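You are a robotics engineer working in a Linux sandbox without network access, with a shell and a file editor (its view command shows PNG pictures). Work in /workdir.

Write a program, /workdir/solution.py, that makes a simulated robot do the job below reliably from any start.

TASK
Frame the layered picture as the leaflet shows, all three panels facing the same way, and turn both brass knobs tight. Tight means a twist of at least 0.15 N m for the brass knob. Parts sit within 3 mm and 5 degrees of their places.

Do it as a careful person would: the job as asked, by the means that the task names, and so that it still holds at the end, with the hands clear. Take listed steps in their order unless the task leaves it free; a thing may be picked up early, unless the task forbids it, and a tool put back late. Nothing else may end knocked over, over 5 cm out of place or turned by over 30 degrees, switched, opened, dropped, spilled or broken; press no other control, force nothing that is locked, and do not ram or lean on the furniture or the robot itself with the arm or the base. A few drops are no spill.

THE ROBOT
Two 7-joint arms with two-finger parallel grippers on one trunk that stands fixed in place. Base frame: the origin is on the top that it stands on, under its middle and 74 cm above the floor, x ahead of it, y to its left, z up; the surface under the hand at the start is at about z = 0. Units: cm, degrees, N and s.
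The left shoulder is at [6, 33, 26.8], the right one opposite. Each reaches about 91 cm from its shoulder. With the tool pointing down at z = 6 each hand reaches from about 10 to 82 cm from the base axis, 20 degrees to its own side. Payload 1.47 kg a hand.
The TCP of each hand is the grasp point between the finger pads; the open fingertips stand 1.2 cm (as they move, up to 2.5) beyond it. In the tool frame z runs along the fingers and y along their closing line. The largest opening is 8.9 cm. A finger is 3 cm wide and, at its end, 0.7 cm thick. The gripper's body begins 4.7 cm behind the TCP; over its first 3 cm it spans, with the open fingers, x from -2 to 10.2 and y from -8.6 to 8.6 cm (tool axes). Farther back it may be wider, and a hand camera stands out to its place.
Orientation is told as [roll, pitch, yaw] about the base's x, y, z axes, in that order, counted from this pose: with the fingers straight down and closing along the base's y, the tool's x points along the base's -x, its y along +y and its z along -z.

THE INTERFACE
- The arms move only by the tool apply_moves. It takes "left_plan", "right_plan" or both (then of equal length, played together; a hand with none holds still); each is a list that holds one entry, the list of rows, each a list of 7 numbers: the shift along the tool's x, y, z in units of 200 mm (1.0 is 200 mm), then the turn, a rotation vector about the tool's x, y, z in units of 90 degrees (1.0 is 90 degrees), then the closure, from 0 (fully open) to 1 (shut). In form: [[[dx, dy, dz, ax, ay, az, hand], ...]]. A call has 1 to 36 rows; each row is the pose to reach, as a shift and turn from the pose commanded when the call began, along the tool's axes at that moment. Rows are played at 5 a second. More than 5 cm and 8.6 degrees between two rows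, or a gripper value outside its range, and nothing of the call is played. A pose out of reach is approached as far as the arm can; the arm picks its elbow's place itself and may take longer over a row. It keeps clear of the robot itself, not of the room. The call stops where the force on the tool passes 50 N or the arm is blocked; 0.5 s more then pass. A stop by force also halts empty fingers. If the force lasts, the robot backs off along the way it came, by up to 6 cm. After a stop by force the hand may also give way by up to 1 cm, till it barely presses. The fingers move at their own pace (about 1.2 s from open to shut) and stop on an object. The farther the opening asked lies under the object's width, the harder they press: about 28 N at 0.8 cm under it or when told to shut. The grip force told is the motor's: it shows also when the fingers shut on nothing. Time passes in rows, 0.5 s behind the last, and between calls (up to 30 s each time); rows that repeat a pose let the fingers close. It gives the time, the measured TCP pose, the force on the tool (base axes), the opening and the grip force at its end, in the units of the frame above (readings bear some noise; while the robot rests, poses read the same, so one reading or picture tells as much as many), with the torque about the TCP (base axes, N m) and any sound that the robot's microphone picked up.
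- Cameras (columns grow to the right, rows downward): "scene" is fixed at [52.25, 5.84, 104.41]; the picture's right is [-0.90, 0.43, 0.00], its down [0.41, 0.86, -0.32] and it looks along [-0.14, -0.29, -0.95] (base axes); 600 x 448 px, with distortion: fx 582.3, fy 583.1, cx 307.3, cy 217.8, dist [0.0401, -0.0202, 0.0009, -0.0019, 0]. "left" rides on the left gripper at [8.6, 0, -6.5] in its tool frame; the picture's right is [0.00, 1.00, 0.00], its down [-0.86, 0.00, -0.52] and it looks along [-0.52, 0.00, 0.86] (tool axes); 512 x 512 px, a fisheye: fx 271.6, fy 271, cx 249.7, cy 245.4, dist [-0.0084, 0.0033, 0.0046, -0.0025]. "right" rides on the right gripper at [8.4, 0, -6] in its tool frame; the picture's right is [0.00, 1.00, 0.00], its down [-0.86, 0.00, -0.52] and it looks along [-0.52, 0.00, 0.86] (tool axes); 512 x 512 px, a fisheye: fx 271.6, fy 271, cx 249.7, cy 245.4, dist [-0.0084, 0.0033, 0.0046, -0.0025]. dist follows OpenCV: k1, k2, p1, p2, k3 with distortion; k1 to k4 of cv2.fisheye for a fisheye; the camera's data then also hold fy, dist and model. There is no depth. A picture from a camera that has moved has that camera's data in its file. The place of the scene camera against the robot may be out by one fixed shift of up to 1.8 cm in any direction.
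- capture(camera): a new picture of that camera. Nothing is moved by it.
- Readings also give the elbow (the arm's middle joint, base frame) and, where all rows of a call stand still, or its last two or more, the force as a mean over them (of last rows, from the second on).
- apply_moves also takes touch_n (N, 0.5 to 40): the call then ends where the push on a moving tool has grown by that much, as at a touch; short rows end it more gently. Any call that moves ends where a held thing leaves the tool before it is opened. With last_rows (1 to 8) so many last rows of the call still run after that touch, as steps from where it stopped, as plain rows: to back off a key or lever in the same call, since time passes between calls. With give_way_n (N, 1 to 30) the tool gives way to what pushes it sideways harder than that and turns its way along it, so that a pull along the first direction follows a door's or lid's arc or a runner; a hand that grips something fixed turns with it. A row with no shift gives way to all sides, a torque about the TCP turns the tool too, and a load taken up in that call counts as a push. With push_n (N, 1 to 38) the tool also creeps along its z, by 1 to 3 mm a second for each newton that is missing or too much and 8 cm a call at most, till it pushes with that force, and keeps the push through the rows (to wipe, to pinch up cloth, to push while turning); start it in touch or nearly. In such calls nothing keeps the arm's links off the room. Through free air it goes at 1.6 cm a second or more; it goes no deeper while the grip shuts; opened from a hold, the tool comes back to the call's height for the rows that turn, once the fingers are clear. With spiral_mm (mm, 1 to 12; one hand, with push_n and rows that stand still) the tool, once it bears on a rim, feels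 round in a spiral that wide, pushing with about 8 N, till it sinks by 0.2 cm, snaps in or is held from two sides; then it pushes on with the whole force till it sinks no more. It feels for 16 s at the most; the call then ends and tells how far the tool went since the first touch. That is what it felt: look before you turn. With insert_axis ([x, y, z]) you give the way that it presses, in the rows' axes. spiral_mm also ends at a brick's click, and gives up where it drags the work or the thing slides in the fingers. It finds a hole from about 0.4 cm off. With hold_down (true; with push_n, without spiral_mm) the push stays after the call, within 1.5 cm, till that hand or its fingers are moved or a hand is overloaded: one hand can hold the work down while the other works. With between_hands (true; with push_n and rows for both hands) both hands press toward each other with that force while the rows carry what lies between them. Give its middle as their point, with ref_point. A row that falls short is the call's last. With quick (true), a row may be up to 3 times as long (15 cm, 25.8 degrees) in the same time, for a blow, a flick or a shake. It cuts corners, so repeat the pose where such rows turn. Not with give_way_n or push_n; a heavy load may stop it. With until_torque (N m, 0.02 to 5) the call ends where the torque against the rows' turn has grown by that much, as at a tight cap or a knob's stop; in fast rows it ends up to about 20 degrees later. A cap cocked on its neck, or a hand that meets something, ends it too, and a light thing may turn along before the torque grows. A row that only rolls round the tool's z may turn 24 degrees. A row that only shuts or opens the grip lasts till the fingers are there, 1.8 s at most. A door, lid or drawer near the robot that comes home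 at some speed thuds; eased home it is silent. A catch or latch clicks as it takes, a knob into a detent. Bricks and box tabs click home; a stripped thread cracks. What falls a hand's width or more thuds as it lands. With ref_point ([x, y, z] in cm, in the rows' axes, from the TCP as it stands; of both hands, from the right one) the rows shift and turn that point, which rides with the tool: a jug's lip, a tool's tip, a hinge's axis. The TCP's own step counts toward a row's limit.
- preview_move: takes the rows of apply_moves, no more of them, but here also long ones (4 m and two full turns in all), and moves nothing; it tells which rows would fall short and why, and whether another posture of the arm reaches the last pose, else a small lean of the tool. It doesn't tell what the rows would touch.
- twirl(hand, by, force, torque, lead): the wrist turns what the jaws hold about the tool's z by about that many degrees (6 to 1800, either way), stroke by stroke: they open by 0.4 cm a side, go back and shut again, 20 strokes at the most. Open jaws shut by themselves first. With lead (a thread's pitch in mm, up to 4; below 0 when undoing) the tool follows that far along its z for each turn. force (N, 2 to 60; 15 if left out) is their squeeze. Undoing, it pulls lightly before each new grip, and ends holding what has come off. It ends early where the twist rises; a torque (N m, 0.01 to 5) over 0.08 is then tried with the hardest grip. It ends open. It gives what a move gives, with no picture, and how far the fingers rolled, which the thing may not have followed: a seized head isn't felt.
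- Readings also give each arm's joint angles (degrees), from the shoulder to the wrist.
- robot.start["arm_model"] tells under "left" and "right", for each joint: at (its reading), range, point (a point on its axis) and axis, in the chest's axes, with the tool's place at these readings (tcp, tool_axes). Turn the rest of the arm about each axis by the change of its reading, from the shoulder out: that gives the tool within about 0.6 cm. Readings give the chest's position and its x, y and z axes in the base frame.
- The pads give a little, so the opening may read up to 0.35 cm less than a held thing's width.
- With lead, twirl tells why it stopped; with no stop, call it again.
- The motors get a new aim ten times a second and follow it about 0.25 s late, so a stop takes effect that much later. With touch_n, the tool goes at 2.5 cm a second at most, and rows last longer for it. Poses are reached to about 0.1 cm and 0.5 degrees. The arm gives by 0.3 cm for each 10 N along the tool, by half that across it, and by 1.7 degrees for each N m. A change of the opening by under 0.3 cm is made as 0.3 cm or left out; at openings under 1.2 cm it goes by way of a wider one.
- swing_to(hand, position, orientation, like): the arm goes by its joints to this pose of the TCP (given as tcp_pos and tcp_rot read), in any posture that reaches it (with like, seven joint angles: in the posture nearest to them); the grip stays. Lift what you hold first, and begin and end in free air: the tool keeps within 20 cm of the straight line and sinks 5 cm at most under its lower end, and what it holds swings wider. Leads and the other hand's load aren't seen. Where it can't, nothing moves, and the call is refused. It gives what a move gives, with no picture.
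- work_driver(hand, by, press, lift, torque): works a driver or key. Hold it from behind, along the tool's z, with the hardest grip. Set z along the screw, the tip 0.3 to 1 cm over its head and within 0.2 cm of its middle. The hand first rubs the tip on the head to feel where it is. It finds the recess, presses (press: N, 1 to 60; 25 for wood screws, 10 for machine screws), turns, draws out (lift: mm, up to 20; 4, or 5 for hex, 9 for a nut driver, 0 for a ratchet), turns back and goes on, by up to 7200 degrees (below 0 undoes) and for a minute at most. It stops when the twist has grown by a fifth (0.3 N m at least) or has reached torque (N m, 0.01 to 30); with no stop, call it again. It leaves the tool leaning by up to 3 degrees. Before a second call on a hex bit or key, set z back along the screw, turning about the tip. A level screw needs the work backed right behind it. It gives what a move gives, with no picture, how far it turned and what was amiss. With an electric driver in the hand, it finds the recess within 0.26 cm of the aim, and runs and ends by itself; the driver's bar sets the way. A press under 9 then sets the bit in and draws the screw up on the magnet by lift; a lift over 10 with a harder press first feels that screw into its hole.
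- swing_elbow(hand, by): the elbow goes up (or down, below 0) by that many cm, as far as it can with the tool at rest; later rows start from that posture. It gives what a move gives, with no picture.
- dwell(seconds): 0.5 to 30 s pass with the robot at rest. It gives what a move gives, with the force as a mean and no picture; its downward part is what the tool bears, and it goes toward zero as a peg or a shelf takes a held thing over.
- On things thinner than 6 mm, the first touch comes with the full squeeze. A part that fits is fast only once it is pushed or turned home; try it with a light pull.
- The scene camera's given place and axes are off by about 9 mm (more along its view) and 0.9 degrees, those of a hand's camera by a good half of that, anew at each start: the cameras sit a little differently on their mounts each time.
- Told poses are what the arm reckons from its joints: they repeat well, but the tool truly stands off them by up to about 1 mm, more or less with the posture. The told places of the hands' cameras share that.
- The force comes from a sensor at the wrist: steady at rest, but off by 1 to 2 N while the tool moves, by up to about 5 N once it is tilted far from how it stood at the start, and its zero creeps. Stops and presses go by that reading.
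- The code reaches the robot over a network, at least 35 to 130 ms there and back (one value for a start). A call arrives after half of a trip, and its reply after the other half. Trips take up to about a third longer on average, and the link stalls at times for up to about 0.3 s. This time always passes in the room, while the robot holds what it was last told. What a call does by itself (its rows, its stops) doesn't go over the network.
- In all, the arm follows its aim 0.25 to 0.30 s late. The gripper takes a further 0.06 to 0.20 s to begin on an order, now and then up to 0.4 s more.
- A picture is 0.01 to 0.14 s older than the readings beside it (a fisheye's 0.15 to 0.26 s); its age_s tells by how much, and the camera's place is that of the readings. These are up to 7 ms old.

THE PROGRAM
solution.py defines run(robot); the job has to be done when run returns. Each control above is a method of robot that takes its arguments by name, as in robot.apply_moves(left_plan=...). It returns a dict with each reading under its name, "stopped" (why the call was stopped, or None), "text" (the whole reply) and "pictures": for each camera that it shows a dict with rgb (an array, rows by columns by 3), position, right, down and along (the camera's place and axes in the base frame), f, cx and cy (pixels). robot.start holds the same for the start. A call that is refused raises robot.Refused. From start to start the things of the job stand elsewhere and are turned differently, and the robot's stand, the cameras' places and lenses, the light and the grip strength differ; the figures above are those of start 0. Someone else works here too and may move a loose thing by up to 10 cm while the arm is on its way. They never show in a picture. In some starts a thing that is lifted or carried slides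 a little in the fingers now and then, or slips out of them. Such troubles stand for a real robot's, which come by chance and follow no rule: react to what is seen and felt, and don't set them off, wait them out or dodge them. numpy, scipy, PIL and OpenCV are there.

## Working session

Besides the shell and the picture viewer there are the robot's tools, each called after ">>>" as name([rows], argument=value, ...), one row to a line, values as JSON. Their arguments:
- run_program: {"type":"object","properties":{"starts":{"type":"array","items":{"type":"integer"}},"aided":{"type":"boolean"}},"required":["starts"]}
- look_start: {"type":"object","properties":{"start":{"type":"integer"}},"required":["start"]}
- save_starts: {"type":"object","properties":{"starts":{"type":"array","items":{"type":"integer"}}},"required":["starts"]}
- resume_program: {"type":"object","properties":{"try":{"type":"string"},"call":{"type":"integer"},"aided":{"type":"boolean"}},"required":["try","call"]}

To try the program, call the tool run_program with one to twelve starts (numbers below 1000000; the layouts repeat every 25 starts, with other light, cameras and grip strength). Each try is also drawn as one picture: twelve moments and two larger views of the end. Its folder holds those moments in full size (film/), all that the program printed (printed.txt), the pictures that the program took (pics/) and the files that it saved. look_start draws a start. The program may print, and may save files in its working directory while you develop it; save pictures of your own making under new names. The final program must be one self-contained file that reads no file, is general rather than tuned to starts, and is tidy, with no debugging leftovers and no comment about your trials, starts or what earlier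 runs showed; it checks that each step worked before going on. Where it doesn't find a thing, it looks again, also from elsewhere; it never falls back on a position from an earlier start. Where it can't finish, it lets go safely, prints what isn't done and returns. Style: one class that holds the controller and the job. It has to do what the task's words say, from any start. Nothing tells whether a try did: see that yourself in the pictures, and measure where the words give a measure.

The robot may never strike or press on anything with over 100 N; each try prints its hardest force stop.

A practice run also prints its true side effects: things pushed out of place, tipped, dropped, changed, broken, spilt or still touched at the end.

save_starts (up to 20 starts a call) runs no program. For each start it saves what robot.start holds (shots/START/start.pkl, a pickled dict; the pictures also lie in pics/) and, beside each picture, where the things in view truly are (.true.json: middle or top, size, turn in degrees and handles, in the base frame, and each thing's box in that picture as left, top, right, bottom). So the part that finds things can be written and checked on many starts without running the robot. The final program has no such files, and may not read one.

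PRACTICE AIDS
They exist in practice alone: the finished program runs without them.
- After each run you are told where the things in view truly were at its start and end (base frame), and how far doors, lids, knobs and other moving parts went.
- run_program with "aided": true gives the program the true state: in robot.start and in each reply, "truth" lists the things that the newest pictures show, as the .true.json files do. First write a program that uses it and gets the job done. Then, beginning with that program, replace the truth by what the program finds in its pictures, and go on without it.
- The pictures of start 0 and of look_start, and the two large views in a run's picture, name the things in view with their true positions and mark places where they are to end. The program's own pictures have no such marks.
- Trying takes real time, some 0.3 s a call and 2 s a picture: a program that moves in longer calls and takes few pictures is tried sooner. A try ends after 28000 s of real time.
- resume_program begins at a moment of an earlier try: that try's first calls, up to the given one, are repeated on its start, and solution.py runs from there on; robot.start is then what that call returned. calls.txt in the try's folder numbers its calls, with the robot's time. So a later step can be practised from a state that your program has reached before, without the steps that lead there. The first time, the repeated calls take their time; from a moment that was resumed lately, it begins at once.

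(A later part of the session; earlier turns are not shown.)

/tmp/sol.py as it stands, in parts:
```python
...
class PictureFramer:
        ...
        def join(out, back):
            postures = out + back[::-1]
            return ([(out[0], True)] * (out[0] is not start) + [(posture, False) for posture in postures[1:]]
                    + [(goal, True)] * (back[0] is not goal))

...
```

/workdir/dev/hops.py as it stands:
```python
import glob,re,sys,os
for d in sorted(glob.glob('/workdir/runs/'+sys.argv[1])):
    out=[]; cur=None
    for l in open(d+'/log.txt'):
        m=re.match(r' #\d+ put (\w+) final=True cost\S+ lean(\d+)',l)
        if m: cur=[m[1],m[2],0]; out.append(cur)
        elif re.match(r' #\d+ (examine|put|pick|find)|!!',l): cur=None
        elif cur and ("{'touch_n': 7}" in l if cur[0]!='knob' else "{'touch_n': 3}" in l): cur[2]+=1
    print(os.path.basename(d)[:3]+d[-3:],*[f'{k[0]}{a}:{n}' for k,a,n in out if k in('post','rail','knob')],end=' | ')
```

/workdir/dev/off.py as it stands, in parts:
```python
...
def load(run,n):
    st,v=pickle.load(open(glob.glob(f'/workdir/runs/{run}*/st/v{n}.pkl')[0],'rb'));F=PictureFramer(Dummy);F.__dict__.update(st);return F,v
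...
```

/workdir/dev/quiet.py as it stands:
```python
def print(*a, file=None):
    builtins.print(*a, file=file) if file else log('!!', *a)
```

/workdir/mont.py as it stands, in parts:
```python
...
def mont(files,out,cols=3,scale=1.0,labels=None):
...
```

>>> run_program(starts=[900,902,904,907,908,909,911,914,915,918,919,922])

```text
start 900: the program ran to its end; ended at 999 s after 613 calls; force stops 0; side effects: none; picture: runs/041_start900/film.png
truly, at the start (base frame, cm): picture plinth middle [35.4, -14.7, 1.4], turned -124.0 degrees; frame post middle [15.5, 3.6, 9.4], turned 129.0 degrees; frame post middle [12.0, -13.9, 8.3], turned 135.0 degrees; frame rail middle [27.0, 7.3, 1.6], turned 125.0 degrees; meadow panel middle [59.0, -37.1, 3.7], turned 115.0 degrees; hills panel middle [63.8, -34.9, 5.4], turned 115.0 degrees; sky panel middle [54.3, -39.3, 7.2], turned 115.0 degrees; brass knob middle [14.0, 11.7, 2.0], turned 13.0 degrees; brass knob middle [8.8, 8.5, 2.0], turned 171.0 degrees; leaflet middle [36.6, -56.1, 13.3], turned 135.0 degrees; moulding board middle [23.6, 4.6, 1.3], turned 129.0 degrees; panel rack middle [59.0, -37.1, 1.2], turned 115.0 degrees
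truly, at the end (base frame, cm): picture plinth middle [35.4, -14.7, 1.4], turned -124.0 degrees; frame post middle [30.1, -22.6, 9.6], turned -125.0 degrees; frame post middle [40.6, -6.8, 9.6], turned 56.0 degrees; frame rail middle [35.4, -14.8, 16.1], turned 56.0 degrees; meadow panel middle [36.5, -15.5, 5.5], turned 56.0 degrees; hills panel middle [35.4, -14.7, 7.2], turned 56.0 degrees; brass knob middle [40.8, -6.7, 18.1], turned -105.0 degrees; brass knob middle [30.0, -22.8, 18.1], turned -5.0 degrees; leaflet middle [36.6, -56.1, 13.3], turned 135.0 degrees
Trying again: the knob slipped out of the fingers.
The picture is framed and both knobs are tight.

start 902: the program ran to its end; ended at 1035 s after 617 calls; force stops 0; side effects: none; picture: runs/041_start902/film.png
truly, at the start (base frame, cm): picture plinth middle [35.2, -38.6, 1.4], turned 8.0 degrees; frame post middle [46.0, -57.5, 1.5], turned -28.0 degrees; frame post middle [53.0, -53.6, 9.1], turned 16.0 degrees; frame rail middle [64.0, -77.2, 1.6], turned 158.0 degrees; meadow panel middle [17.0, -21.4, 3.7], turned -41.0 degrees; hills panel middle [13.7, -25.4, 5.4], turned -41.0 degrees; sky panel middle [20.4, -17.5, 7.2], turned -41.0 degrees; brass knob middle [55.4, -63.8, 2.0], turned -23.0 degrees; brass knob middle [68.6, -71.6, 2.0], turned 92.0 degrees; leaflet middle [44.7, -3.6, 13.3], turned -39.0 degrees; panel rack middle [17.0, -21.4, 1.2], turned -41.0 degrees
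truly, at the end (base frame, cm): picture plinth middle [35.2, -38.6, 1.4], turned 8.0 degrees; frame post middle [25.8, -40.0, 9.6], turned -172.0 degrees; frame post middle [44.6, -37.2, 9.6], turned 8.0 degrees; frame rail middle [35.2, -38.6, 16.1], turned 9.0 degrees; meadow panel middle [35.4, -40.0, 5.5], turned 9.0 degrees; hills panel middle [35.3, -38.6, 7.2], turned 9.0 degrees; sky panel middle [35.0, -37.2, 9.0], turned 9.0 degrees; brass knob middle [25.6, -40.0, 18.1], turned -158.0 degrees; brass knob middle [44.8, -37.2, 18.1], turned -53.0 degrees
Trying again: no free way was found for the right arm.
The picture is framed and both knobs are tight.

start 904: the program ran to its end; ended at 1279 s after 823 calls; force stops 0; side effects: none; picture: runs/041_start904/film.png
truly, at the start (base frame, cm): picture plinth middle [39.4, -35.4, 1.4], turned 165.0 degrees; frame post middle [67.8, -69.1, 1.8], turned 116.0 degrees; frame post middle [51.2, -52.3, 1.8], turned -45.0 degrees; frame rail middle [46.0, -71.0, 1.5], turned 128.0 degrees; meadow panel middle [17.0, -21.5, 3.7], turned -43.0 degrees; hills panel middle [13.5, -25.3, 5.4], turned -43.0 degrees; sky panel middle [20.6, -17.7, 7.2], turned -43.0 degrees; brass knob middle [45.8, -58.8, 2.0], turned 124.0 degrees; brass knob middle [55.5, -60.1, 2.0], turned -46.0 degrees; leaflet middle [44.3, -6.7, 13.3], turned -44.0 degrees; moulding board middle [56.5, -64.7, 1.3], turned -45.0 degrees; panel rack middle [17.0, -21.5, 1.2], turned -43.0 degrees
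truly, at the end (base frame, cm): picture plinth middle [39.4, -35.4, 1.4], turned 165.0 degrees; frame post middle [30.2, -33.1, 9.6], turned 165.0 degrees; frame post middle [48.5, -37.9, 9.6], turned -15.0 degrees; frame rail middle [39.4, -35.5, 16.1], turned 166.0 degrees; hills panel middle [39.4, -35.4, 7.2], turned 166.0 degrees; sky panel middle [39.0, -36.8, 9.0], turned 166.0 degrees; brass knob middle [30.0, -33.1, 18.1], turned -24.0 degrees; brass knob middle [48.7, -37.9, 18.1], turned -144.0 degrees
Trying again: the post slipped out of the fingers.
Trying again: the post slipped out of the fingers.
Trying again: the meadow slipped out of the fingers.
Trying again: the sky slipped out of the fingers.
Trying again: the right arm was stopped: stopped in row 1 (right hand): the held thing left the tool; the commanded pose is now the measured one.
Trying again: the knob does not go into its place.
The picture is framed and both knobs are tight.

start 907: the program ran to its end; ended at 1065 s after 685 calls; force stops 0; side effects: none; picture: runs/041_start907/film.png
truly, at the start (base frame, cm): picture plinth middle [39.8, -24.7, 1.4], turned 10.0 degrees; frame post middle [16.6, 16.2, 1.8], turned 82.0 degrees; frame post middle [8.9, -9.0, 8.3], turned 165.0 degrees; frame rail middle [32.7, 4.9, 1.6], turned 122.0 degrees; meadow panel middle [63.3, -43.2, 3.7], turned 104.0 degrees; hills panel middle [68.4, -42.0, 5.4], turned 104.0 degrees; sky panel middle [58.3, -44.5, 7.2], turned 104.0 degrees; brass knob middle [24.3, -1.5, 2.0], turned 76.0 degrees; brass knob middle [25.6, 5.4, 2.0], turned 27.0 degrees; leaflet middle [35.6, -57.6, 13.3], turned 135.0 degrees; moulding board middle [22.9, 5.4, 1.3], turned 122.0 degrees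; panel rack middle [63.3, -43.2, 1.2], turned 104.0 degrees
truly, at the end (base frame, cm): picture plinth middle [39.8, -24.7, 1.4], turned 10.0 degrees; frame post middle [49.1, -22.9, 9.6], turned 11.0 degrees; frame post middle [30.4, -26.4, 9.6], turned -170.0 degrees; frame rail middle [39.9, -24.7, 16.1], turned -169.0 degrees; meadow panel middle [40.0, -26.0, 5.5], turned 10.0 degrees; hills panel middle [39.7, -24.6, 7.2], turned 10.0 degrees; sky panel middle [39.5, -23.3, 9.0], turned 10.0 degrees; brass knob middle [49.3, -22.9, 18.1], turned 57.0 degrees; brass knob middle [30.2, -26.4, 18.1], turned 74.0 degrees; leaflet middle [35.6, -57.6, 13.3], turned 135.0 degrees
Trying again: the meadow slipped out of the fingers.
Trying again: the hills slipped out of the fingers.
The picture is framed and both knobs are tight.

start 908: the program ran to its end; ended at 929 s after 600 calls; force stops 0; side effects: none; picture: runs/041_start908/film.png
truly, at the start (base frame, cm): picture plinth middle [37.7, -38.6, 1.4], turned -6.0 degrees; frame post middle [64.9, -72.2, 1.8], turned 126.0 degrees; frame post middle [60.6, -51.1, 8.3], turned 59.0 degrees; frame rail middle [55.2, -79.3, 1.6], turned 153.0 degrees; meadow panel middle [17.6, -22.0, 3.7], turned -53.0 degrees; hills panel middle [13.5, -25.1, 5.4], turned -53.0 degrees; sky panel middle [21.8, -18.9, 7.2], turned -53.0 degrees; brass knob middle [55.8, -67.8, 2.0], turned -82.0 degrees; brass knob middle [49.0, -55.4, 2.0], turned -131.0 degrees; leaflet middle [45.5, -7.9, 13.3], turned -35.0 degrees; moulding board middle [54.8, -64.4, 1.3], turned -53.0 degrees; panel rack middle [17.6, -22.0, 1.2], turned -53.0 degrees
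truly, at the end (base frame, cm): picture plinth middle [37.7, -38.6, 1.4], turned -6.0 degrees; frame post middle [28.3, -37.5, 9.6], turned 173.0 degrees; frame post middle [47.2, -39.6, 9.6], turned -7.0 degrees; frame rail middle [37.7, -38.7, 16.1], turned 174.0 degrees; meadow panel middle [37.6, -40.0, 5.5], turned -6.0 degrees; hills panel middle [37.7, -38.6, 7.2], turned -6.0 degrees; sky panel middle [37.9, -37.2, 9.0], turned -6.0 degrees; brass knob middle [47.4, -39.6, 18.1], turned -49.0 degrees; brass knob middle [28.1, -37.5, 18.1], turned 20.0 degrees
Trying again: the knob was not grasped.
The picture is framed and both knobs are tight.

start 909: the program ran to its end; ended at 2611 s after 1873 calls; force stops 0; side effects: pic knob0 on the floor; picture: runs/041_start909/film.png
truly, at the start (base frame, cm): picture plinth middle [34.3, -40.6, 1.4], turned 56.0 degrees; frame post middle [53.0, -72.3, 3.2], turned 69.0 degrees; frame post middle [67.7, -55.7, 8.3], turned 179.0 degrees; frame rail middle [50.1, -74.6, 1.6], turned -21.0 degrees; meadow panel middle [16.4, -20.0, 3.7], turned -60.0 degrees; hills panel middle [11.9, -22.6, 5.4], turned -60.0 degrees; sky panel middle [20.9, -17.4, 7.2], turned -60.0 degrees; brass knob middle [64.6, -70.4, 2.0], turned -109.0 degrees; brass knob middle [47.9, -58.1, 2.0], turned -173.0 degrees; leaflet middle [49.6, -6.2, 13.3], turned -34.0 degrees; moulding board middle [57.3, -65.1, 1.3], turned -45.0 degrees
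truly, at the end (base frame, cm): picture plinth middle [34.3, -40.6, 1.4], turned 56.0 degrees; frame post middle [29.0, -48.4, 9.6], turned -124.0 degrees; frame post middle [39.7, -32.8, 9.6], turned 55.0 degrees; frame rail middle [34.4, -40.5, 16.1], turned 55.0 degrees; meadow panel middle [35.5, -41.4, 5.5], turned 56.0 degrees; sky panel middle [33.2, -39.8, 9.0], turned 56.0 degrees; brass knob middle [-95.3, -75.3, -72.8], turned -100.0 degrees; brass knob middle [39.8, -32.6, 18.1], turned 5.0 degrees
Trying again: the post has slid in the fingers.
Trying again: the meadow slipped out of the fingers.
Trying again: the hills has slid in the fingers.
Trying again: the hills missed its grooves.
Trying again: the knob was not found.
Trying again: the knob was not found.
Trying again: the knob was not found.
Trying again: the knob was not found.
Trying again: the knob was not found.
Trying again: the knob was not found.
Trying again: the knob was not found.
Trying again: the knob was not found.
Trying again: the knob was not found.
Trying again: the knob was not found.
Trying again: the knob was not found.
Trying again: the knob was not found.
Trying again: the knob was not found.
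Stopping: the knob could not be brought to its place. Not in place yet: knob.

start 911: the program ran to its end; ended at 874 s after 554 calls; force stops 0; side effects: none; picture: runs/041_start911/film.png
truly, at the start (base frame, cm): picture plinth middle [29.2, -31.7, 1.4], turned 82.0 degrees; frame post middle [43.2, -48.8, 1.8], turned -66.0 degrees; frame post middle [58.0, -39.2, 1.0], turned 105.0 degrees; frame rail middle [45.3, -64.6, 1.6], turned -42.0 degrees; meadow panel middle [10.9, -15.5, 3.7], turned -54.0 degrees; hills panel middle [6.7, -18.6, 5.4], turned -54.0 degrees; sky panel middle [15.2, -12.5, 7.2], turned -54.0 degrees; brass knob middle [60.0, -65.6, 2.0], turned -168.0 degrees; brass knob middle [63.7, -60.0, 2.0], turned -49.0 degrees; leaflet middle [37.4, -4.3, 13.3], turned -45.0 degrees; moulding board middle [50.3, -59.0, 1.3], turned -42.0 degrees; panel rack middle [10.9, -15.5, 1.2], turned -54.0 degrees
truly, at the end (base frame, cm): picture plinth middle [29.2, -31.7, 1.4], turned 82.0 degrees; frame post middle [30.5, -22.3, 9.6], turned 82.0 degrees; frame post middle [27.8, -41.1, 9.6], turned -99.0 degrees; frame rail middle [29.2, -31.8, 16.1], turned 82.0 degrees; hills panel middle [29.2, -31.6, 7.2], turned 82.0 degrees; sky panel middle [27.8, -31.4, 9.0], turned 82.0 degrees; brass knob middle [30.5, -22.1, 18.1], turned 10.0 degrees; brass knob middle [27.8, -41.2, 18.1], turned -22.0 degrees
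The picture is framed and both knobs are tight.

start 914: the program ran to its end; ended at 974 s after 628 calls; force stops 0; side effects: none; picture: runs/041_start914/film.png
truly, at the start (base frame, cm): picture plinth middle [41.6, -40.4, 1.4], turned 147.0 degrees; frame post middle [66.5, -63.9, 3.6], turned 140.0 degrees; frame post middle [66.6, -50.9, 8.3], turned -116.0 degrees; frame rail middle [49.0, -71.8, 1.6], turned 126.0 degrees; meadow panel middle [17.5, -22.3, 3.7], turned -52.0 degrees; hills panel middle [13.4, -25.5, 5.4], turned -52.0 degrees; sky panel middle [21.6, -19.1, 7.2], turned -52.0 degrees; brass knob middle [58.5, -68.4, 2.0], turned -31.0 degrees; brass knob middle [52.5, -61.4, 2.0], turned 162.0 degrees; leaflet middle [40.8, -5.9, 13.3], turned -48.0 degrees
truly, at the end (base frame, cm): picture plinth middle [41.6, -40.4, 1.4], turned 147.0 degrees; frame post middle [49.6, -45.5, 9.6], turned -33.0 degrees; frame post middle [33.6, -35.3, 9.6], turned 147.0 degrees; frame rail middle [41.6, -40.3, 16.1], turned 148.0 degrees; hills panel middle [41.6, -40.4, 7.2], turned 148.0 degrees; sky panel middle [40.8, -41.5, 9.0], turned 148.0 degrees; brass knob middle [33.4, -35.2, 18.1], turned 63.0 degrees; brass knob middle [49.8, -45.6, 18.1], turned 15.0 degrees
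Trying again: the sky has slid in the fingers.
The picture is framed and both knobs are tight.

start 915: the program ran to its end; ended at 2 s after 1 calls; force stops 0; side effects: none; picture: runs/041_start915/film.png
truly, at the start (base frame, cm): picture plinth middle [34.7, -41.8, 1.4], turned 119.0 degrees; frame post middle [44.8, -61.2, 1.8], turned -64.0 degrees; frame post middle [58.0, -47.4, 8.3], turned 50.0 degrees; frame rail middle [55.2, -74.9, 1.6], turned -137.0 degrees; meadow panel middle [16.4, -21.5, 3.7], turned -54.0 degrees; hills panel middle [12.1, -24.5, 5.4], turned -54.0 degrees; sky panel middle [20.6, -18.4, 7.2], turned -54.0 degrees; brass knob middle [53.4, -49.5, 1.6], turned -18.0 degrees; brass knob middle [48.8, -56.6, 2.0], turned -103.0 degrees; leaflet middle [40.7, -8.4, 13.3], turned -59.0 degrees; moulding board middle [57.3, -65.1, 1.3], turned -45.0 degrees
truly, at the end (base frame, cm): picture plinth middle [34.7, -41.8, 1.4], turned 119.0 degrees; frame post middle [44.8, -61.2, 1.8], turned -64.0 degrees; frame post middle [58.0, -47.4, 8.3], turned 50.0 degrees; frame rail middle [55.2, -74.9, 1.6], turned -137.0 degrees; meadow panel middle [16.4, -21.5, 3.7], turned -54.0 degrees; hills panel middle [12.1, -24.5, 5.4], turned -54.0 degrees; sky panel middle [20.6, -18.4, 7.2], turned -54.0 degrees; brass knob middle [53.4, -49.5, 1.6], turned -18.0 degrees; brass knob middle [48.8, -56.6, 2.0], turned -103.0 degrees; leaflet middle [40.7, -8.4, 13.3], turned -59.0 degrees; moulding board middle [57.3, -65.1, 1.3], turned -45.0 degrees
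Stopping: the left hand did not get through: out of reach. Not in place yet: post, post, meadow, hills, sky, rail, knob, knob.

start 918: the program ran to its end; ended at 2327 s after 1623 calls; force stops 0; side effects: none; picture: runs/041_start918/film.png
truly, at the start (base frame, cm): picture plinth middle [43.0, -22.2, 1.4], turned 8.0 degrees; frame post middle [30.4, -4.3, 1.8], turned 123.0 degrees; frame post middle [13.3, -13.8, 8.3], turned -80.0 degrees; frame rail middle [30.4, 8.0, 1.6], turned 129.0 degrees; meadow panel middle [61.7, -41.1, 3.7], turned 112.0 degrees; hills panel middle [66.5, -39.1, 5.4], turned 112.0 degrees; sky panel middle [56.8, -43.1, 7.2], turned 112.0 degrees; brass knob middle [5.4, 7.9, 1.2], turned 171.0 degrees; brass knob middle [24.1, 1.6, 2.0], turned -105.0 degrees; leaflet middle [29.5, -56.4, 13.3], turned 143.0 degrees; panel rack middle [61.7, -41.1, 1.2], turned 112.0 degrees; moulding board middle [24.5, 3.3, 1.3], turned 129.0 degrees
truly, at the end (base frame, cm): picture plinth middle [42.7, -22.3, 1.4], turned 9.0 degrees; frame post middle [33.3, -23.8, 9.6], turned -171.0 degrees; frame post middle [52.2, -20.8, 9.6], turned 9.0 degrees; frame rail middle [42.8, -22.3, 16.1], turned -171.0 degrees; meadow panel middle [42.9, -23.7, 5.5], turned 9.0 degrees; hills panel middle [42.7, -22.4, 7.2], turned 9.0 degrees; sky panel middle [42.4, -21.0, 9.0], turned 9.0 degrees; brass knob middle [34.8, -21.4, 18.1], turned -12.0 degrees; brass knob middle [24.1, 1.6, 2.0], turned -105.0 degrees; leaflet middle [29.5, -56.4, 13.3], turned 143.0 degrees
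Trying again: the sky has slid in the fingers.
Trying again: no free way was found for the right arm.
Trying again: the knob was not found.
Trying again: the knob was not found.
Trying again: the knob was not found.
Trying again: the knob was not found.
Trying again: the knob was not found.
Trying again: the knob was not found.
Trying again: the knob was not found.
Trying again: the knob was not found.
Trying again: the knob could not be made out.
Trying again: the knob could not be made out.
Trying again: the knob was not found.
Stopping: the knob could not be brought to its place. Not in place yet: knob, knob.

start 919: the program ran to its end; ended at 3299 s after 1413 calls; force stops 0; side effects: none; picture: runs/041_start919/film.png
truly, at the start (base frame, cm): picture plinth middle [41.3, -48.1, 1.4], turned 31.0 degrees; frame post middle [69.4, -66.6, 1.8], turned 157.0 degrees; frame post middle [68.3, -43.5, 1.0], turned 32.0 degrees; frame rail middle [51.2, -70.5, 1.6], turned -42.0 degrees; meadow panel middle [16.4, -20.8, 3.7], turned -52.0 degrees; hills panel middle [12.3, -24.1, 5.4], turned -52.0 degrees; sky panel middle [20.5, -17.6, 7.2], turned -52.0 degrees; brass knob middle [61.0, -67.4, 2.0], turned -116.0 degrees; brass knob middle [67.1, -75.2, 1.2], turned -131.0 degrees; leaflet middle [48.6, -7.8, 13.3], turned -45.0 degrees; moulding board middle [56.2, -64.9, 1.3], turned -42.0 degrees; panel rack middle [16.4, -20.8, 1.2], turned -52.0 degrees
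truly, at the end (base frame, cm): picture plinth middle [47.7, -42.0, 1.4], turned 29.0 degrees; frame post middle [42.7, -63.8, 3.8], turned -125.0 degrees; frame post middle [54.4, -48.7, 5.1], turned 112.0 degrees; frame rail middle [54.0, -60.2, 4.6], turned -128.0 degrees; meadow panel middle [39.6, -47.7, 3.7], turned -139.0 degrees; hills panel middle [42.9, -49.4, 3.6], turned -144.0 degrees; sky panel middle [46.8, -52.5, 2.9], turned -158.0 degrees; brass knob middle [61.0, -67.4, 2.0], turned -116.0 degrees; brass knob middle [62.4, -29.8, 1.2], turned 11.0 degrees
Trying again: the plinth has been moved.
Trying again: the right arm was stopped: stopped (right hand): the held thing left the tool; the commanded pose is now the measured one.
Trying again: the plinth was not found.
Trying again: the plinth was not found.
Trying again: the plinth was not found.
Trying again: the plinth was not found.
Trying again: the plinth was not found.
Trying again: the plinth was not found.
Trying again: the plinth was not found.
Stopping: the knob could not be brought to its place. Not in place yet: knob, knob.

start 922: the program ran to its end; ended at 1183 s after 756 calls; force stops 0; side effects: none; picture: runs/041_start922/film.png
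truly, at the start (base frame, cm): picture plinth middle [34.6, -41.1, 1.4], turned -21.0 degrees; frame post middle [66.2, -71.4, 1.8], turned 159.0 degrees; frame post middle [62.4, -48.1, 8.3], turned -179.0 degrees; frame rail middle [57.3, -77.3, 1.6], turned -38.0 degrees; meadow panel middle [16.9, -20.9, 3.7], turned -54.0 degrees; hills panel middle [12.7, -24.0, 5.4], turned -54.0 degrees; sky panel middle [21.1, -17.8, 7.2], turned -54.0 degrees; brass knob middle [73.5, -65.9, 2.0], turned 51.0 degrees; brass knob middle [52.3, -57.8, 2.0], turned 172.0 degrees; leaflet middle [39.6, -7.8, 13.3], turned -40.0 degrees; panel rack middle [16.9, -20.9, 1.2], turned -54.0 degrees
truly, at the end (base frame, cm): picture plinth middle [34.6, -41.1, 1.4], turned -21.0 degrees; frame post middle [25.7, -37.7, 9.6], turned 158.0 degrees; frame post middle [43.5, -44.5, 9.6], turned -22.0 degrees; frame rail middle [34.7, -41.1, 16.1], turned -21.0 degrees; meadow panel middle [34.1, -42.4, 5.5], turned -21.0 degrees; hills panel middle [34.6, -41.0, 7.2], turned -21.0 degrees; sky panel middle [35.1, -39.8, 9.0], turned -21.0 degrees; brass knob middle [25.5, -37.6, 18.1], turned 172.0 degrees; brass knob middle [43.7, -44.5, 18.1], turned 124.0 degrees
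Trying again: the post has slid in the fingers.
Trying again: the meadow has slid in the fingers.
Trying again: the rail slipped out of the fingers.
The picture is framed and both knobs are tight.
```

View /workdir/runs/041_start919/film.png

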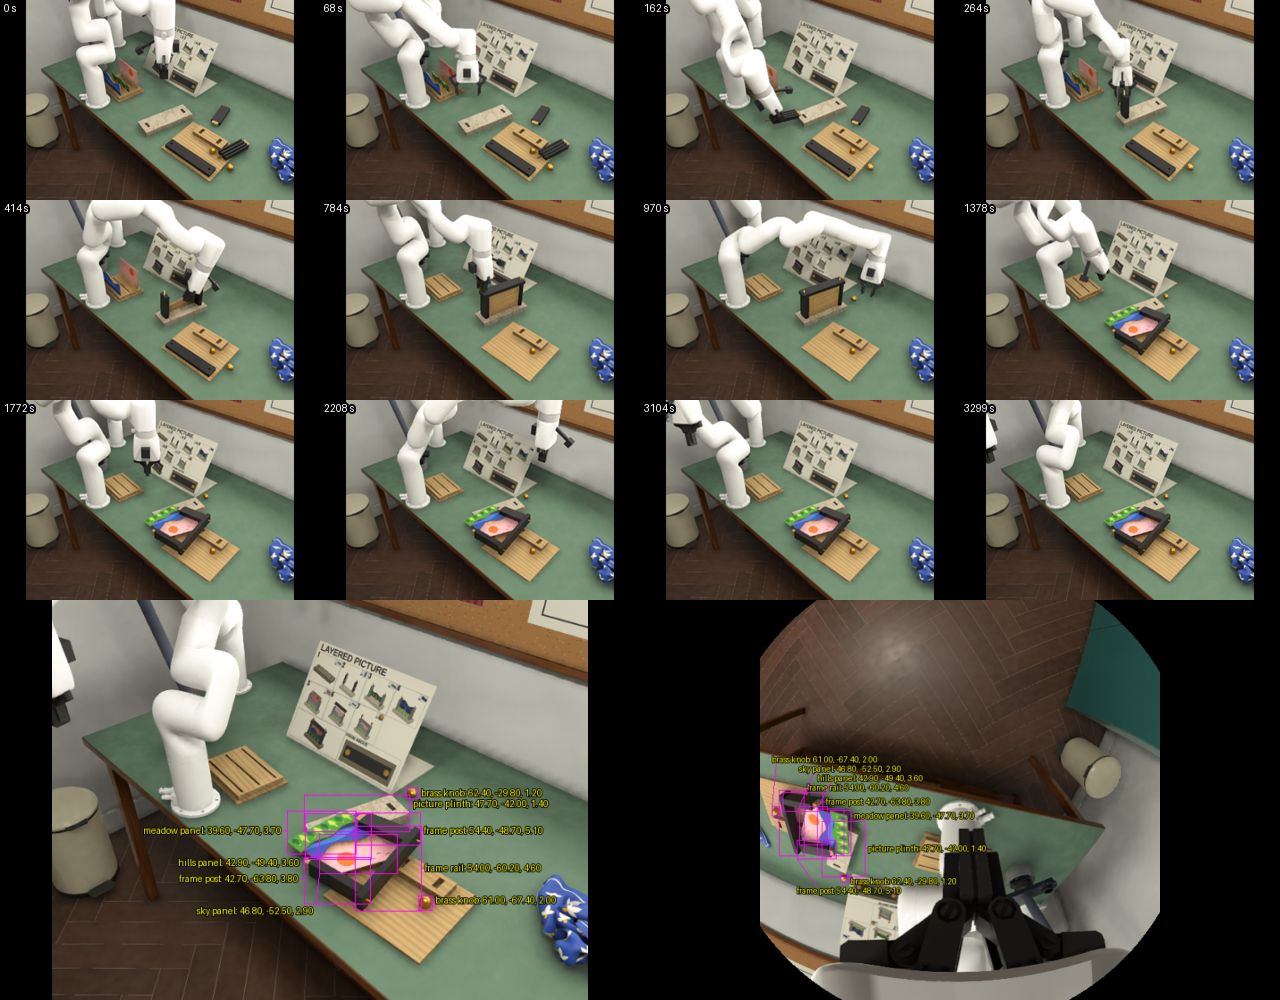

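```bash
cd /workdir; for r in 909 918 919; do ls runs/041_start$r/pics | wc -l; done; ls runs/041_start919/pics | head -8; cat runs/041_start919/pics/$(ls runs/041_start919/pics | grep json | sed -n 10p); head -5 runs/041_start919/calls.txt; cat mont.py
```

```text
862
742
596
000_left.json
000_left.png
000_right.json
000_right.png
000_scene.json
000_scene.png
006_right.json
006_right.png
{"position": [40.85, -39.9, 46.46], "right": [0.9658, -0.2594, -0.0018], "down": [-0.2212, -0.8272, 0.5165], "along": [-0.1355, -0.4984, -0.8563], "f": 271.6, "cx": 249.7, "cy": 245.4, "fy": 271.0, "dist": [-0.0084, 0.0033, 0.0046, -0.0025], "model": "fisheye", "age_s": 0.193}1 1.4 s apply_moves
2 2.6 s apply_moves
3 5.5 s swing_to
4 6.5 s dwell
5 6.6 s capture
import sys, cv2, numpy as np
def mont(files,out,cols=3,scale=1.0,labels=None):
    ims=[cv2.imread(f) if isinstance(f,str) else f for f in files]
    ims=[cv2.resize(i,None,fx=scale,fy=scale,interpolation=cv2.INTER_CUBIC if scale>1 else cv2.INTER_AREA) for i in ims]
    h=max(i.shape[0] for i in ims); w=max(i.shape[1] for i in ims)
    rows=(len(ims)+cols-1)//cols
    M=np.zeros((rows*h,cols*w,3),np.uint8)
    for k,i in enumerate(ims):
        r,c=divmod(k,cols); M[r*h:r*h+i.shape[0],c*w:c*w+i.shape[1]]=i
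        lab=labels[k] if labels else (files[k][-28:] if isinstance(files[k],str) else str(k))
        cv2.putText(M,lab,(c*w+3,r*h+12),cv2.FONT_HERSHEY_SIMPLEX,0.4,(0,255,255),1)
    cv2.imwrite(out,M)
if __name__=='__main__':
    mont(sys.argv[4:],sys.argv[1],int(sys.argv[2]),float(sys.argv[3]))
```

```bash
cd /workdir; ls -l --time-style=full-iso runs/041_start9*/film.png | cut -c30-; python3 - <<'E'
import glob,json,os
T={int(l.split()[0]):float(l.split()[1]) for l in open('runs/041_start919/calls.txt')}
for f in sorted(glob.glob('runs/041_start919/pics/*.json'),key=lambda f:int(os.path.basename(f).split('_')[0])):
    n=int(os.path.basename(f).split('_')[0])
    if 700<T.get(n,0)<1420: print(os.path.basename(f)[:5],T[n],[round(x) for x in json.load(open(f))['position']],end=' | ')
E
```

```text
185 1970-01-01 00:00:00.000000000 +0000 runs/041_start900/film.png
195 1970-01-01 00:00:00.000000000 +0000 runs/041_start902/film.png
134 1970-01-01 00:00:00.000000000 +0000 runs/041_start904/film.png
733 1970-01-01 00:00:00.000000000 +0000 runs/041_start907/film.png
788 1970-01-01 00:00:00.000000000 +0000 runs/041_start908/film.png
423 1970-01-01 00:00:00.000000000 +0000 runs/041_start909/film.png
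258 1970-01-01 00:00:00.000000000 +0000 runs/041_start911/film.png
543 1970-01-01 00:00:00.000000000 +0000 runs/041_start914/film.png
515 1970-01-01 00:00:00.000000000 +0000 runs/041_start915/film.png
775 1970-01-01 00:00:00.000000000 +0000 runs/041_start918/film.png
000 1970-01-01 00:00:00.000000000 +0000 runs/041_start919/film.png
291 1970-01-01 00:00:00.000000000 +0000 runs/041_start922/film.png
432_r 710.0 [72, -74, 17] | 437_r 720.1 [64, -84, 15] | 442_r 728.8 [67, -64, 12] | 449_r 743.7 [71, -79, 18] | 458_r 754.2 [73, -36, 16] | 468_r 773.1 [76, -38, 12] | 471_r 775.7 [67, -30, 18] | 475_r 779.6 [66, -47, 16] | 479_r 784.1 [77, -26, 12] | 484_r 789.9 [76, -37, 15] | 494_r 800.7 [37, -23, 17] | 503_r 810.2 [45, -34, 17] | 509_r 816.8 [35, -25, 16] | 512_r 820.1 [37, -37, 16] | 522_r 832.1 [48, -43, 32] | 525_r 836.4 [48, -43, 28] | 586_r 932.5 [40, -41, 33] | 590_r 937.4 [38, -57, 32] | 593_r 941.4 [34, -46, 24] | 597_r 946.1 [63, -47, 24] | 600_r 951.8 [38, -49, 35] | 603_r 969.7 [17, -59, 23] | 607_r 976.5 [34, -59, 16] | 613_r 986.6 [44, -63, 12] | 618_r 998.8 [33, -48, 16] | 623_r 1010.2 [45, -54, 17] | 629_r 1018.5 [31, -62, 14] | 640_r 1034.5 [77, -38, 14] | 648_r 1046.5 [76, -38, 12] | 651_r 1048.7 [67, -30, 18] | 655_r 1052.1 [66, -47, 16] | 659_r 1056.7 [77, -26, 12] | 666_r 1063.7 [56, -32, 16] | 676_r 1073.7 [37, -23, 17] | 685_r 1084.2 [45, -34, 17] | 690_r 1089.8 [35, -25, 16] | 696_r 1096.0 [48, -33, 16] | 706_r 1107.5 [48, -43, 32] | 709_r 1111.0 [48, -43, 28] | 793_r 1298.2 [40, -41, 34] | 798_r 1304.2 [39, -49, 34] | 802_r 1338.7 [40, -35, 29] | 807_r 1345.0 [34, -46, 24] | 812_r 1380.7 [63, -39, 24] | 816_r 1385.8 [46, -45, 35] | 820_r 1390.8 [71, -31, 23] | 
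```

```bash
cd /workdir/runs/041_start919/pics && python3 /workdir/mont.py /workdir/v/a.png 4 0.75 522_right.png 525_right.png 586_right.png 590_right.png 600_right.png 603_right.png 706_right.png 709_right.png 793_right.png 798_right.png 802_right.png 807_right.png; sed -n '520,590p;704,795p' ../calls.txt | awk '{printf "%s:%s%s ", $1,$2,substr($4,1,1)}'
```

```text
520:829.5a 521:830.9a 522:832.1a 523:834.2a 524:835.0a 525:836.4a 526:837.4a 527:839.0a 528:840.0s 529:841.0a 530:842.1d 531:842.1c 532:843.4a 533:845.1s 534:846.1d 535:846.2c 536:848.2s 537:849.3d 538:849.4c 539:851.1a 540:853.3s 541:854.4d 542:854.5c 543:858.9s 544:860.0d 545:860.1c 546:863.4s 547:864.5d 548:864.5c 549:866.6s 550:867.6a 551:868.6d 552:868.7c 553:869.9a 554:872.0s 555:873.2a 556:874.2d 557:874.3c 558:876.7a 559:879.6s 560:880.8a 561:881.8d 562:881.9c 563:883.4a 564:885.9s 565:886.9a 566:888.0d 567:888.0c 568:895.6a 569:897.6a 570:902.2s 571:903.9a 572:904.9d 573:905.0c 574:905.9a 575:909.7a 576:911.3a 577:912.3a 578:915.5a 579:917.5a 580:920.6s 581:922.6a 582:923.7d 583:923.8c 584:928.8a 585:931.3a 586:932.5a 587:933.7a 588:935.4s 589:936.4a 590:937.4d 704:1104.1a 705:1106.7a 706:1107.5a 707:1108.3a 708:1109.8a 709:1111.0a 710:1113.0a 711:1113.8a 712:1119.4a 713:1120.6a 714:1121.8a 715:1122.8a 716:1123.6a 717:1126.2a 718:1137.0a 719:1138.6a 720:1140.7a 721:1141.5a 722:1142.7a 723:1144.6a 724:1145.8a 725:1147.4a 726:1148.2a 727:1149.8a 728:1151.0a 729:1152.4a 730:1153.4s 731:1154.5d 732:1154.5c 733:1156.1s 734:1158.6d 735:1160.3s 736:1161.4d 737:1161.4c 738:1163.1s 739:1164.1a 740:1165.2d 741:1165.3c 742:1167.0a 743:1168.5s 744:1169.8a 745:1170.9d 746:1171.0c 747:1172.5a 748:1174.3s 749:1175.3a 750:1176.4d 751:1176.5c 752:1181.0a 753:1183.3s 754:1184.3d 755:1184.4c 756:1185.8a 757:1188.5s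 758:1189.6d 759:1189.7c 760:1221.5a 761:1224.9s 762:1225.9a 763:1226.9d 764:1227.0c 765:1228.1a 766:1230.4s 767:1231.5d 768:1231.6c 769:1263.3s 770:1265.8s 771:1266.9d 772:1267.0c 773:1270.6s 774:1273.2s 775:1276.2s 776:1277.3d 777:1277.4c 778:1279.6s 779:1280.7d 780:1280.7c 781:1282.3s 782:1283.4d 783:1283.5c 784:1285.6s 785:1288.0s 786:1289.6s 787:1290.7d 788:1290.7c 789:1293.2s 790:1294.3d 791:1294.4c 792:1297.1s 793:1298.2d 794:1298.3c 795:1301.3s 
```

View /workdir/v/a.png

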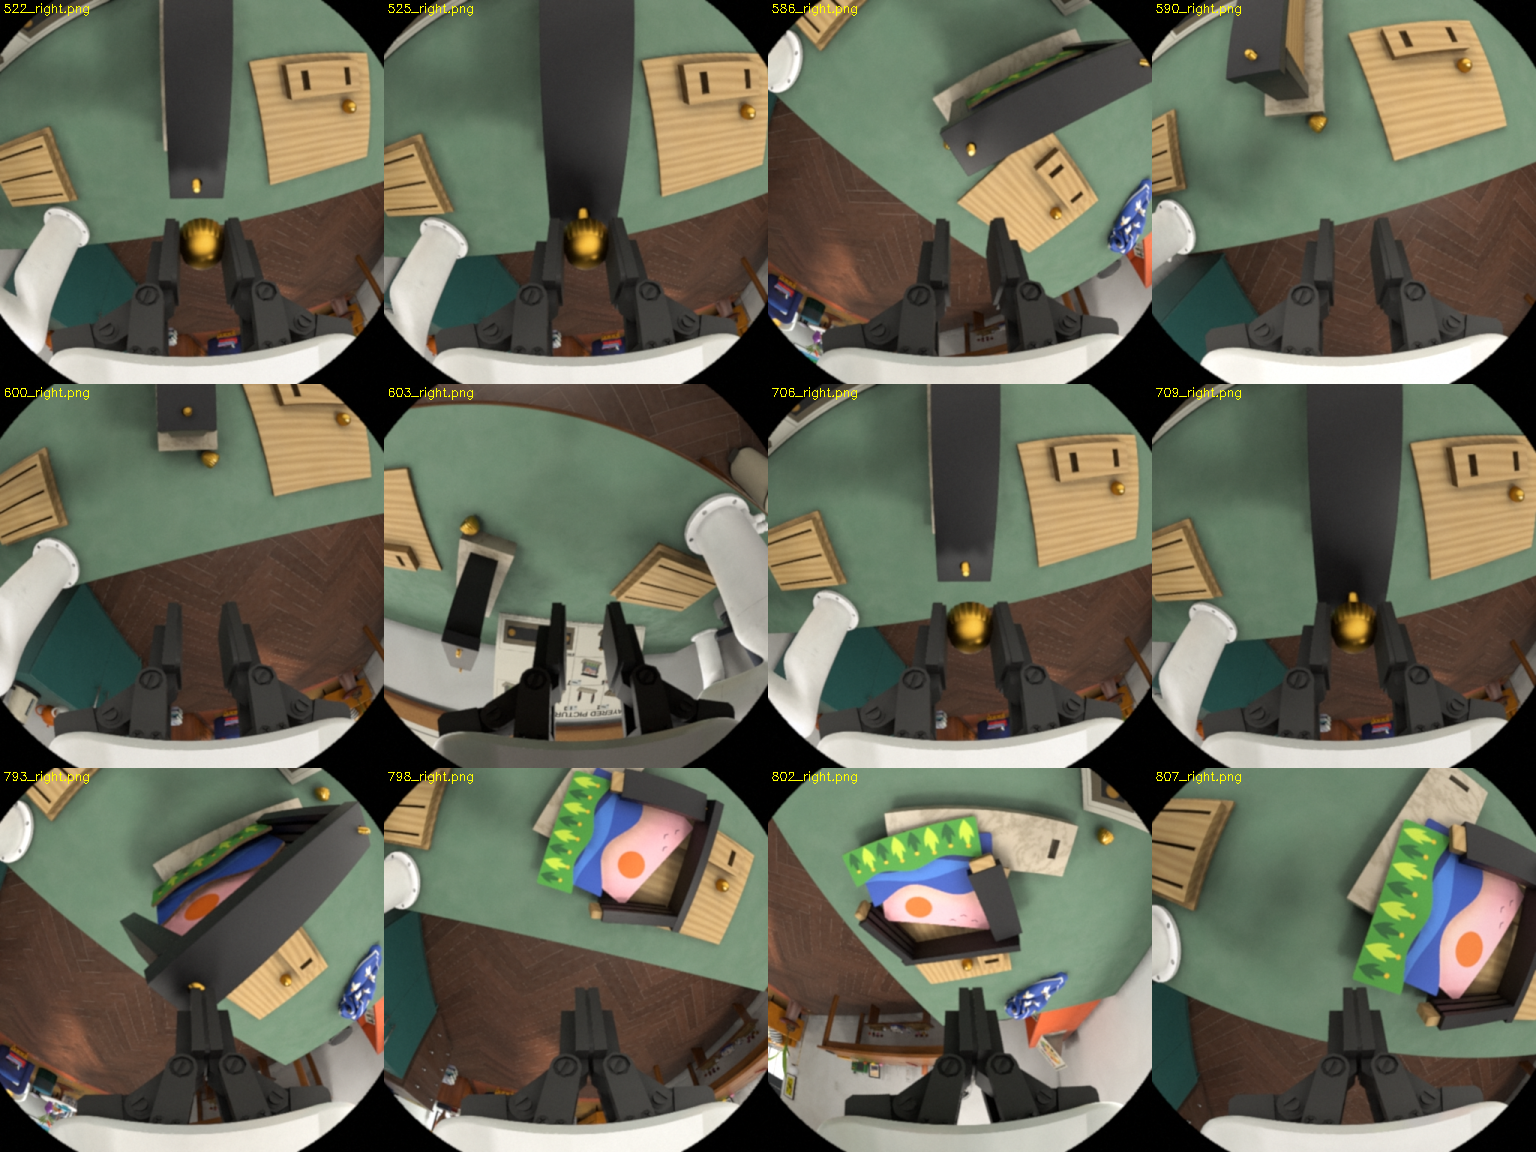

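```bash
cd /workdir && cat > dev/pm.py <<'E'
import glob,json,os,sys
def picmap(run):
    d=glob.glob(f'/workdir/runs/{run}')[0]
    C=[l.split() for l in open(d+'/calls.txt')]
    caps=[(int(c[0]),float(c[1])) for c in C if c[3]=='capture']
    P=sorted([f for f in glob.glob(d+'/pics/*.json') if not os.path.basename(f).startswith('000')],key=lambda f:int(os.path.basename(f).split('_')[0]))
    return C,[(n,t,f[:-5],json.load(open(f))) for (n,t),f in zip(caps,P)]
def durs(C,a,b): return ' '.join(f"{C[k][3][0]}{float(C[k][1])-float(C[k-1][1]):.1f}" for k in range(a,b))
E
python3 - <<'E'
exec(open('dev/pm.py').read())
for d in sorted(glob.glob('runs/041*')):
    C,P=picmap(os.path.basename(d))
    if not P: continue
    print(d,'refused',int(os.path.basename(P[-1][2]).split('_')[0])-P[-1][0]-1)
    if d[-3:] in('919','909','918','911'):
      for a,b in zip(P,P[1:]):
        if b[0]-a[0]>16 and a[3]['position'][2]>26 and a[1]>600: print('  ',a[0],os.path.basename(a[2]),a[3]['position'],durs(C,a[0],min(b[0],a[0]+90)))
E
```

```text
runs/041_start900 refused 53
runs/041_start902 refused 68
runs/041_start904 refused 60
runs/041_start907 refused 53
runs/041_start908 refused 54
runs/041_start909 refused 77
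   464 518_right [47.51, -29.02, 27.93] a1.1 a1.2 a2.3 a0.8 a1.4 a1.7 a1.0 a2.2 a0.8 a1.2 a2.9 a1.2 a2.0 a0.8 a1.2 a2.2 a1.2 a2.0 a0.8 a1.6 a2.1 a1.2 a2.0 a0.8 a1.8 a3.4 a1.1 a2.0 a0.8 a1.4 a2.2 a1.2 a2.8 a0.8 a1.2 a3.4 a1.2 a2.0 a0.7 a2.0 a2.2 a1.2 a2.0 a0.8 a1.3 a2.2 a1.2 a2.0 a0.8 a1.2 a2.6 a1.2 a2.0 a0.8 a1.2 a2.6 a1.1 a2.0 a0.8 a1.4 a2.2 a1.2 a2.0 a0.8 a1.8 a2.5 a1.2 a2.0 a0.8 a1.9 a2.8 a1.6 a2.0 a0.8 a1.9 a3.0 a1.0 a2.0 a0.8 a1.2 a2.7 a1.2 a1.8 a0.7 a1.2 a2.8 a1.2 a1.0 a0.8 a1.6
   591 650_right [33.69, -41.51, 27.94] a1.0 a1.0 a1.6 a0.8 a1.0 a0.8 a0.8 a1.3 a0.8 a1.2 a0.8 a0.8 a0.8 a0.8 a1.6 a0.8 a1.2 a0.8 a0.7 a0.8 a0.8 a1.7 a0.8 a1.0 a0.8 a0.7 a0.8 a0.8 a1.4 a0.8 a1.2 a1.9 a0.9 a1.3 a1.8 a1.2 a2.0 a0.7 a1.2 a1.0 a1.6 s1.3 d1.0 c0.1
runs/041_start911 refused 52
   449 498_right [35.83, -37.94, 27.99] a1.1 a1.3 a2.4 a0.7 a1.4 a1.4 a1.1 a2.0 a0.8 a1.8 a2.5 a1.3 a2.0 a0.8 a1.7 a2.2 a1.6 a2.0 a0.8 a1.7 a2.6 a1.2 a2.0 a0.8 a1.7 a3.0 a1.2 a2.0 a0.8 a1.7 a2.2 a1.2 a2.0 a0.8 a1.7 a2.6 a1.0 a2.2 a0.8 a1.7 a3.0 a1.2 a2.0 a0.8 a1.9 a2.2 a1.6 a2.0 a0.8 a1.7 a3.0 a1.2 a2.0 a0.8 a1.7 a2.6 a1.2 a2.0 a0.8 a1.7 a2.2 a1.2 a2.0 a0.8 a1.7 a2.6 a1.2 a2.1 a0.8 a1.7 a2.6 a1.2 a2.0 a0.8 a1.7 a2.2 a1.2 a2.0 a0.8 a1.7 a3.4 a1.2 a2.0 a0.8 a1.4 a2.7 a1.0 a0.9 a0.8 a1.4
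runs/041_start914 refused 55
runs/041_start918 refused 84
   492 557_left [41.99, -22.38, 28.0] a1.0 a1.2 a1.9 a0.8 a1.3 a0.8 a1.8 a0.8 a1.3 a1.8 a0.8 a1.2 a0.9 a0.8 a1.9 a0.8 a1.2 a1.9 a0.8 a1.2 a0.9 a0.8 a0.8 a0.9 a1.8 a0.8 a1.3 a0.8 a0.8 a0.8 a0.9 a1.8 a0.8 a1.7 a1.8 a0.9 a1.4 a0.8 a0.8 a0.9 a0.8 a1.9 a0.8 a1.4 a0.9 a0.8 a0.8 a0.8 a2.1 a0.9 a1.3 a1.6 a1.3 a2.1 a0.8 a1.2 a2.3 a1.3 a2.0 a0.8 a1.2 a2.8 a1.6 a2.2 a0.8 a1.2 a2.3 a1.2 a2.0 a0.8 a1.3 a1.5 a1.2 a1.0 a0.9 a2.2 a11.0 a2.1 a2.0 a0.9 a1.2 a1.2 a2.0 s1.4 a1.2 d1.0 c0.1
runs/041_start919 refused 77
   472 525_right [48.03, -42.58, 27.95] a0.9 a1.0 a1.9 a0.8 a1.2 a1.7 a0.8 a1.2 a0.8 a1.8 a0.8 a1.2 a0.8 a0.8 a0.8 a0.8 a1.8 a0.8 a1.2 a1.8 a0.8 a1.2 a0.8 a0.8 a0.8 a0.8 a1.7 a0.8 a1.2 a0.8 a1.8 a0.8 a1.4 a0.8 a1.5 a0.8 a1.3 a0.8 a1.7 a0.8 a1.4 a0.8 a0.8 a0.8 a0.9 a2.6 a0.8 a1.3 a1.4 a1.2 a2.1 a0.8 a1.4 a1.0 a1.6 s1.0 a1.0 d1.1 c0.0
   650 709_right [47.94, -42.58, 27.9] a1.1 a1.0 a0.8 a0.8 a0.8 a0.8 a1.8 a0.8 a1.2 a0.8 a0.8 a0.8 a0.9 a1.7 a0.8 a1.2 a0.8 a0.8 a1.6 a0.9 a1.2 a0.8 a0.8 a0.8 a1.5 a0.8 a1.2 a0.8 a0.8 a1.7 a0.8 a1.2 a1.8 a0.8 a1.4 a1.8 a0.8 a1.4 a0.8 a0.8 a1.7 a0.9 a1.2 a0.8 a0.8 a0.8 a0.8 a1.7 a0.8 a1.6 a0.8 a0.8 a0.8 a0.8 a2.6 a0.8 a0.8 a1.5 a1.2 a2.0 a0.8 a5.6 a1.2 a1.2 a1.0 a0.8 a2.6 a10.8 a1.6 a2.1 a0.8 a1.2 a1.9 a1.2 a1.6 a0.8 a1.6 a1.2 a1.4 s1.0 d1.1 c0.0
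runs/041_start922 refused 58
```

```bash
cd /workdir && python3 dev/hops.py '039*'; echo; python3 - <<'E'
exec(open('dev/pm.py').read())
import cv2,numpy as np
from mont import mont
ims=[];lab=[]
for d in sorted(glob.glob('runs/041*')):
    C,P=picmap(os.path.basename(d))
    for a,b in zip(P,P[1:]):
        if b[0]-a[0]>35 and 27<a[3]['position'][2]<29:
            D=[float(C[k][1])-float(C[k-1][1]) for k in range(a[0],b[0])]
            first=next((k for k in range(len(D)-2) if 1.95<D[k+1]<2.25 and D[k+2]<.95 and .95<D[k]<1.7 and k>5),-1)
            im=cv2.imread(a[2]+'.png')[235:385,190:310];ims.append(im);lab.append(f"{d[-3:]} {os.path.basename(a[2])[:5]} n{first}")
mont(ims,'v/a.png',7,2,lab);print(lab)
E
```

```text
039800 p15:0 p30:0 r0:0 k0:1 k0:1 | 039801 p45:1 p30:0 r0:0 r0:0 k0:0 k0:1 k0:1 | 039803 p60:3 p15:0 r0:0 k0:1 k0:1 | 039805 p90:5 p0:0 r0:0 k0:1 k0:1 | 039806 p45:0 p15:0 r0:0 k0:1 k0:1 | 039810 p75:1 p15:0 r0:0 k0:1 k0:1 | 039812 p60:1 p15:0 r0:0 k0:1 k0:1 | 039816 p30:1 p0:0 r0:0 k0:1 k0:1 | 039817 p60:1 p15:13 p15:13 p18:13 p15:0 r0:0 k0:1 k0:1 | 039819 p60:0 p60:0 r0:0 k0:0 k0:1 k0:0 k0:0 k0:0 k0:0 k0:0 k0:0 | 039821 p30:1 p15:0 r0:0 k0:2 k0:1 | 039822 p60:1 p0:0 | 
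['900 414_r n9', '900 553_l n8', '902 427_r n6', '902 563_r n10', '904 508_r n7', '904 621_r n11', '904 762_r n7', '907 467_r n6', '907 626_l n6', '908 398_r n10', '908 542_r n15', '909 518_r n6', '909 650_r n35', '911 360_r n7', '911 498_r n6', '914 419_r n10', '914 562_r n10', '918 557_l n52', '919 525_r n49', '919 709_r n58', '922 463_r n10', '922 700_r n15']
```

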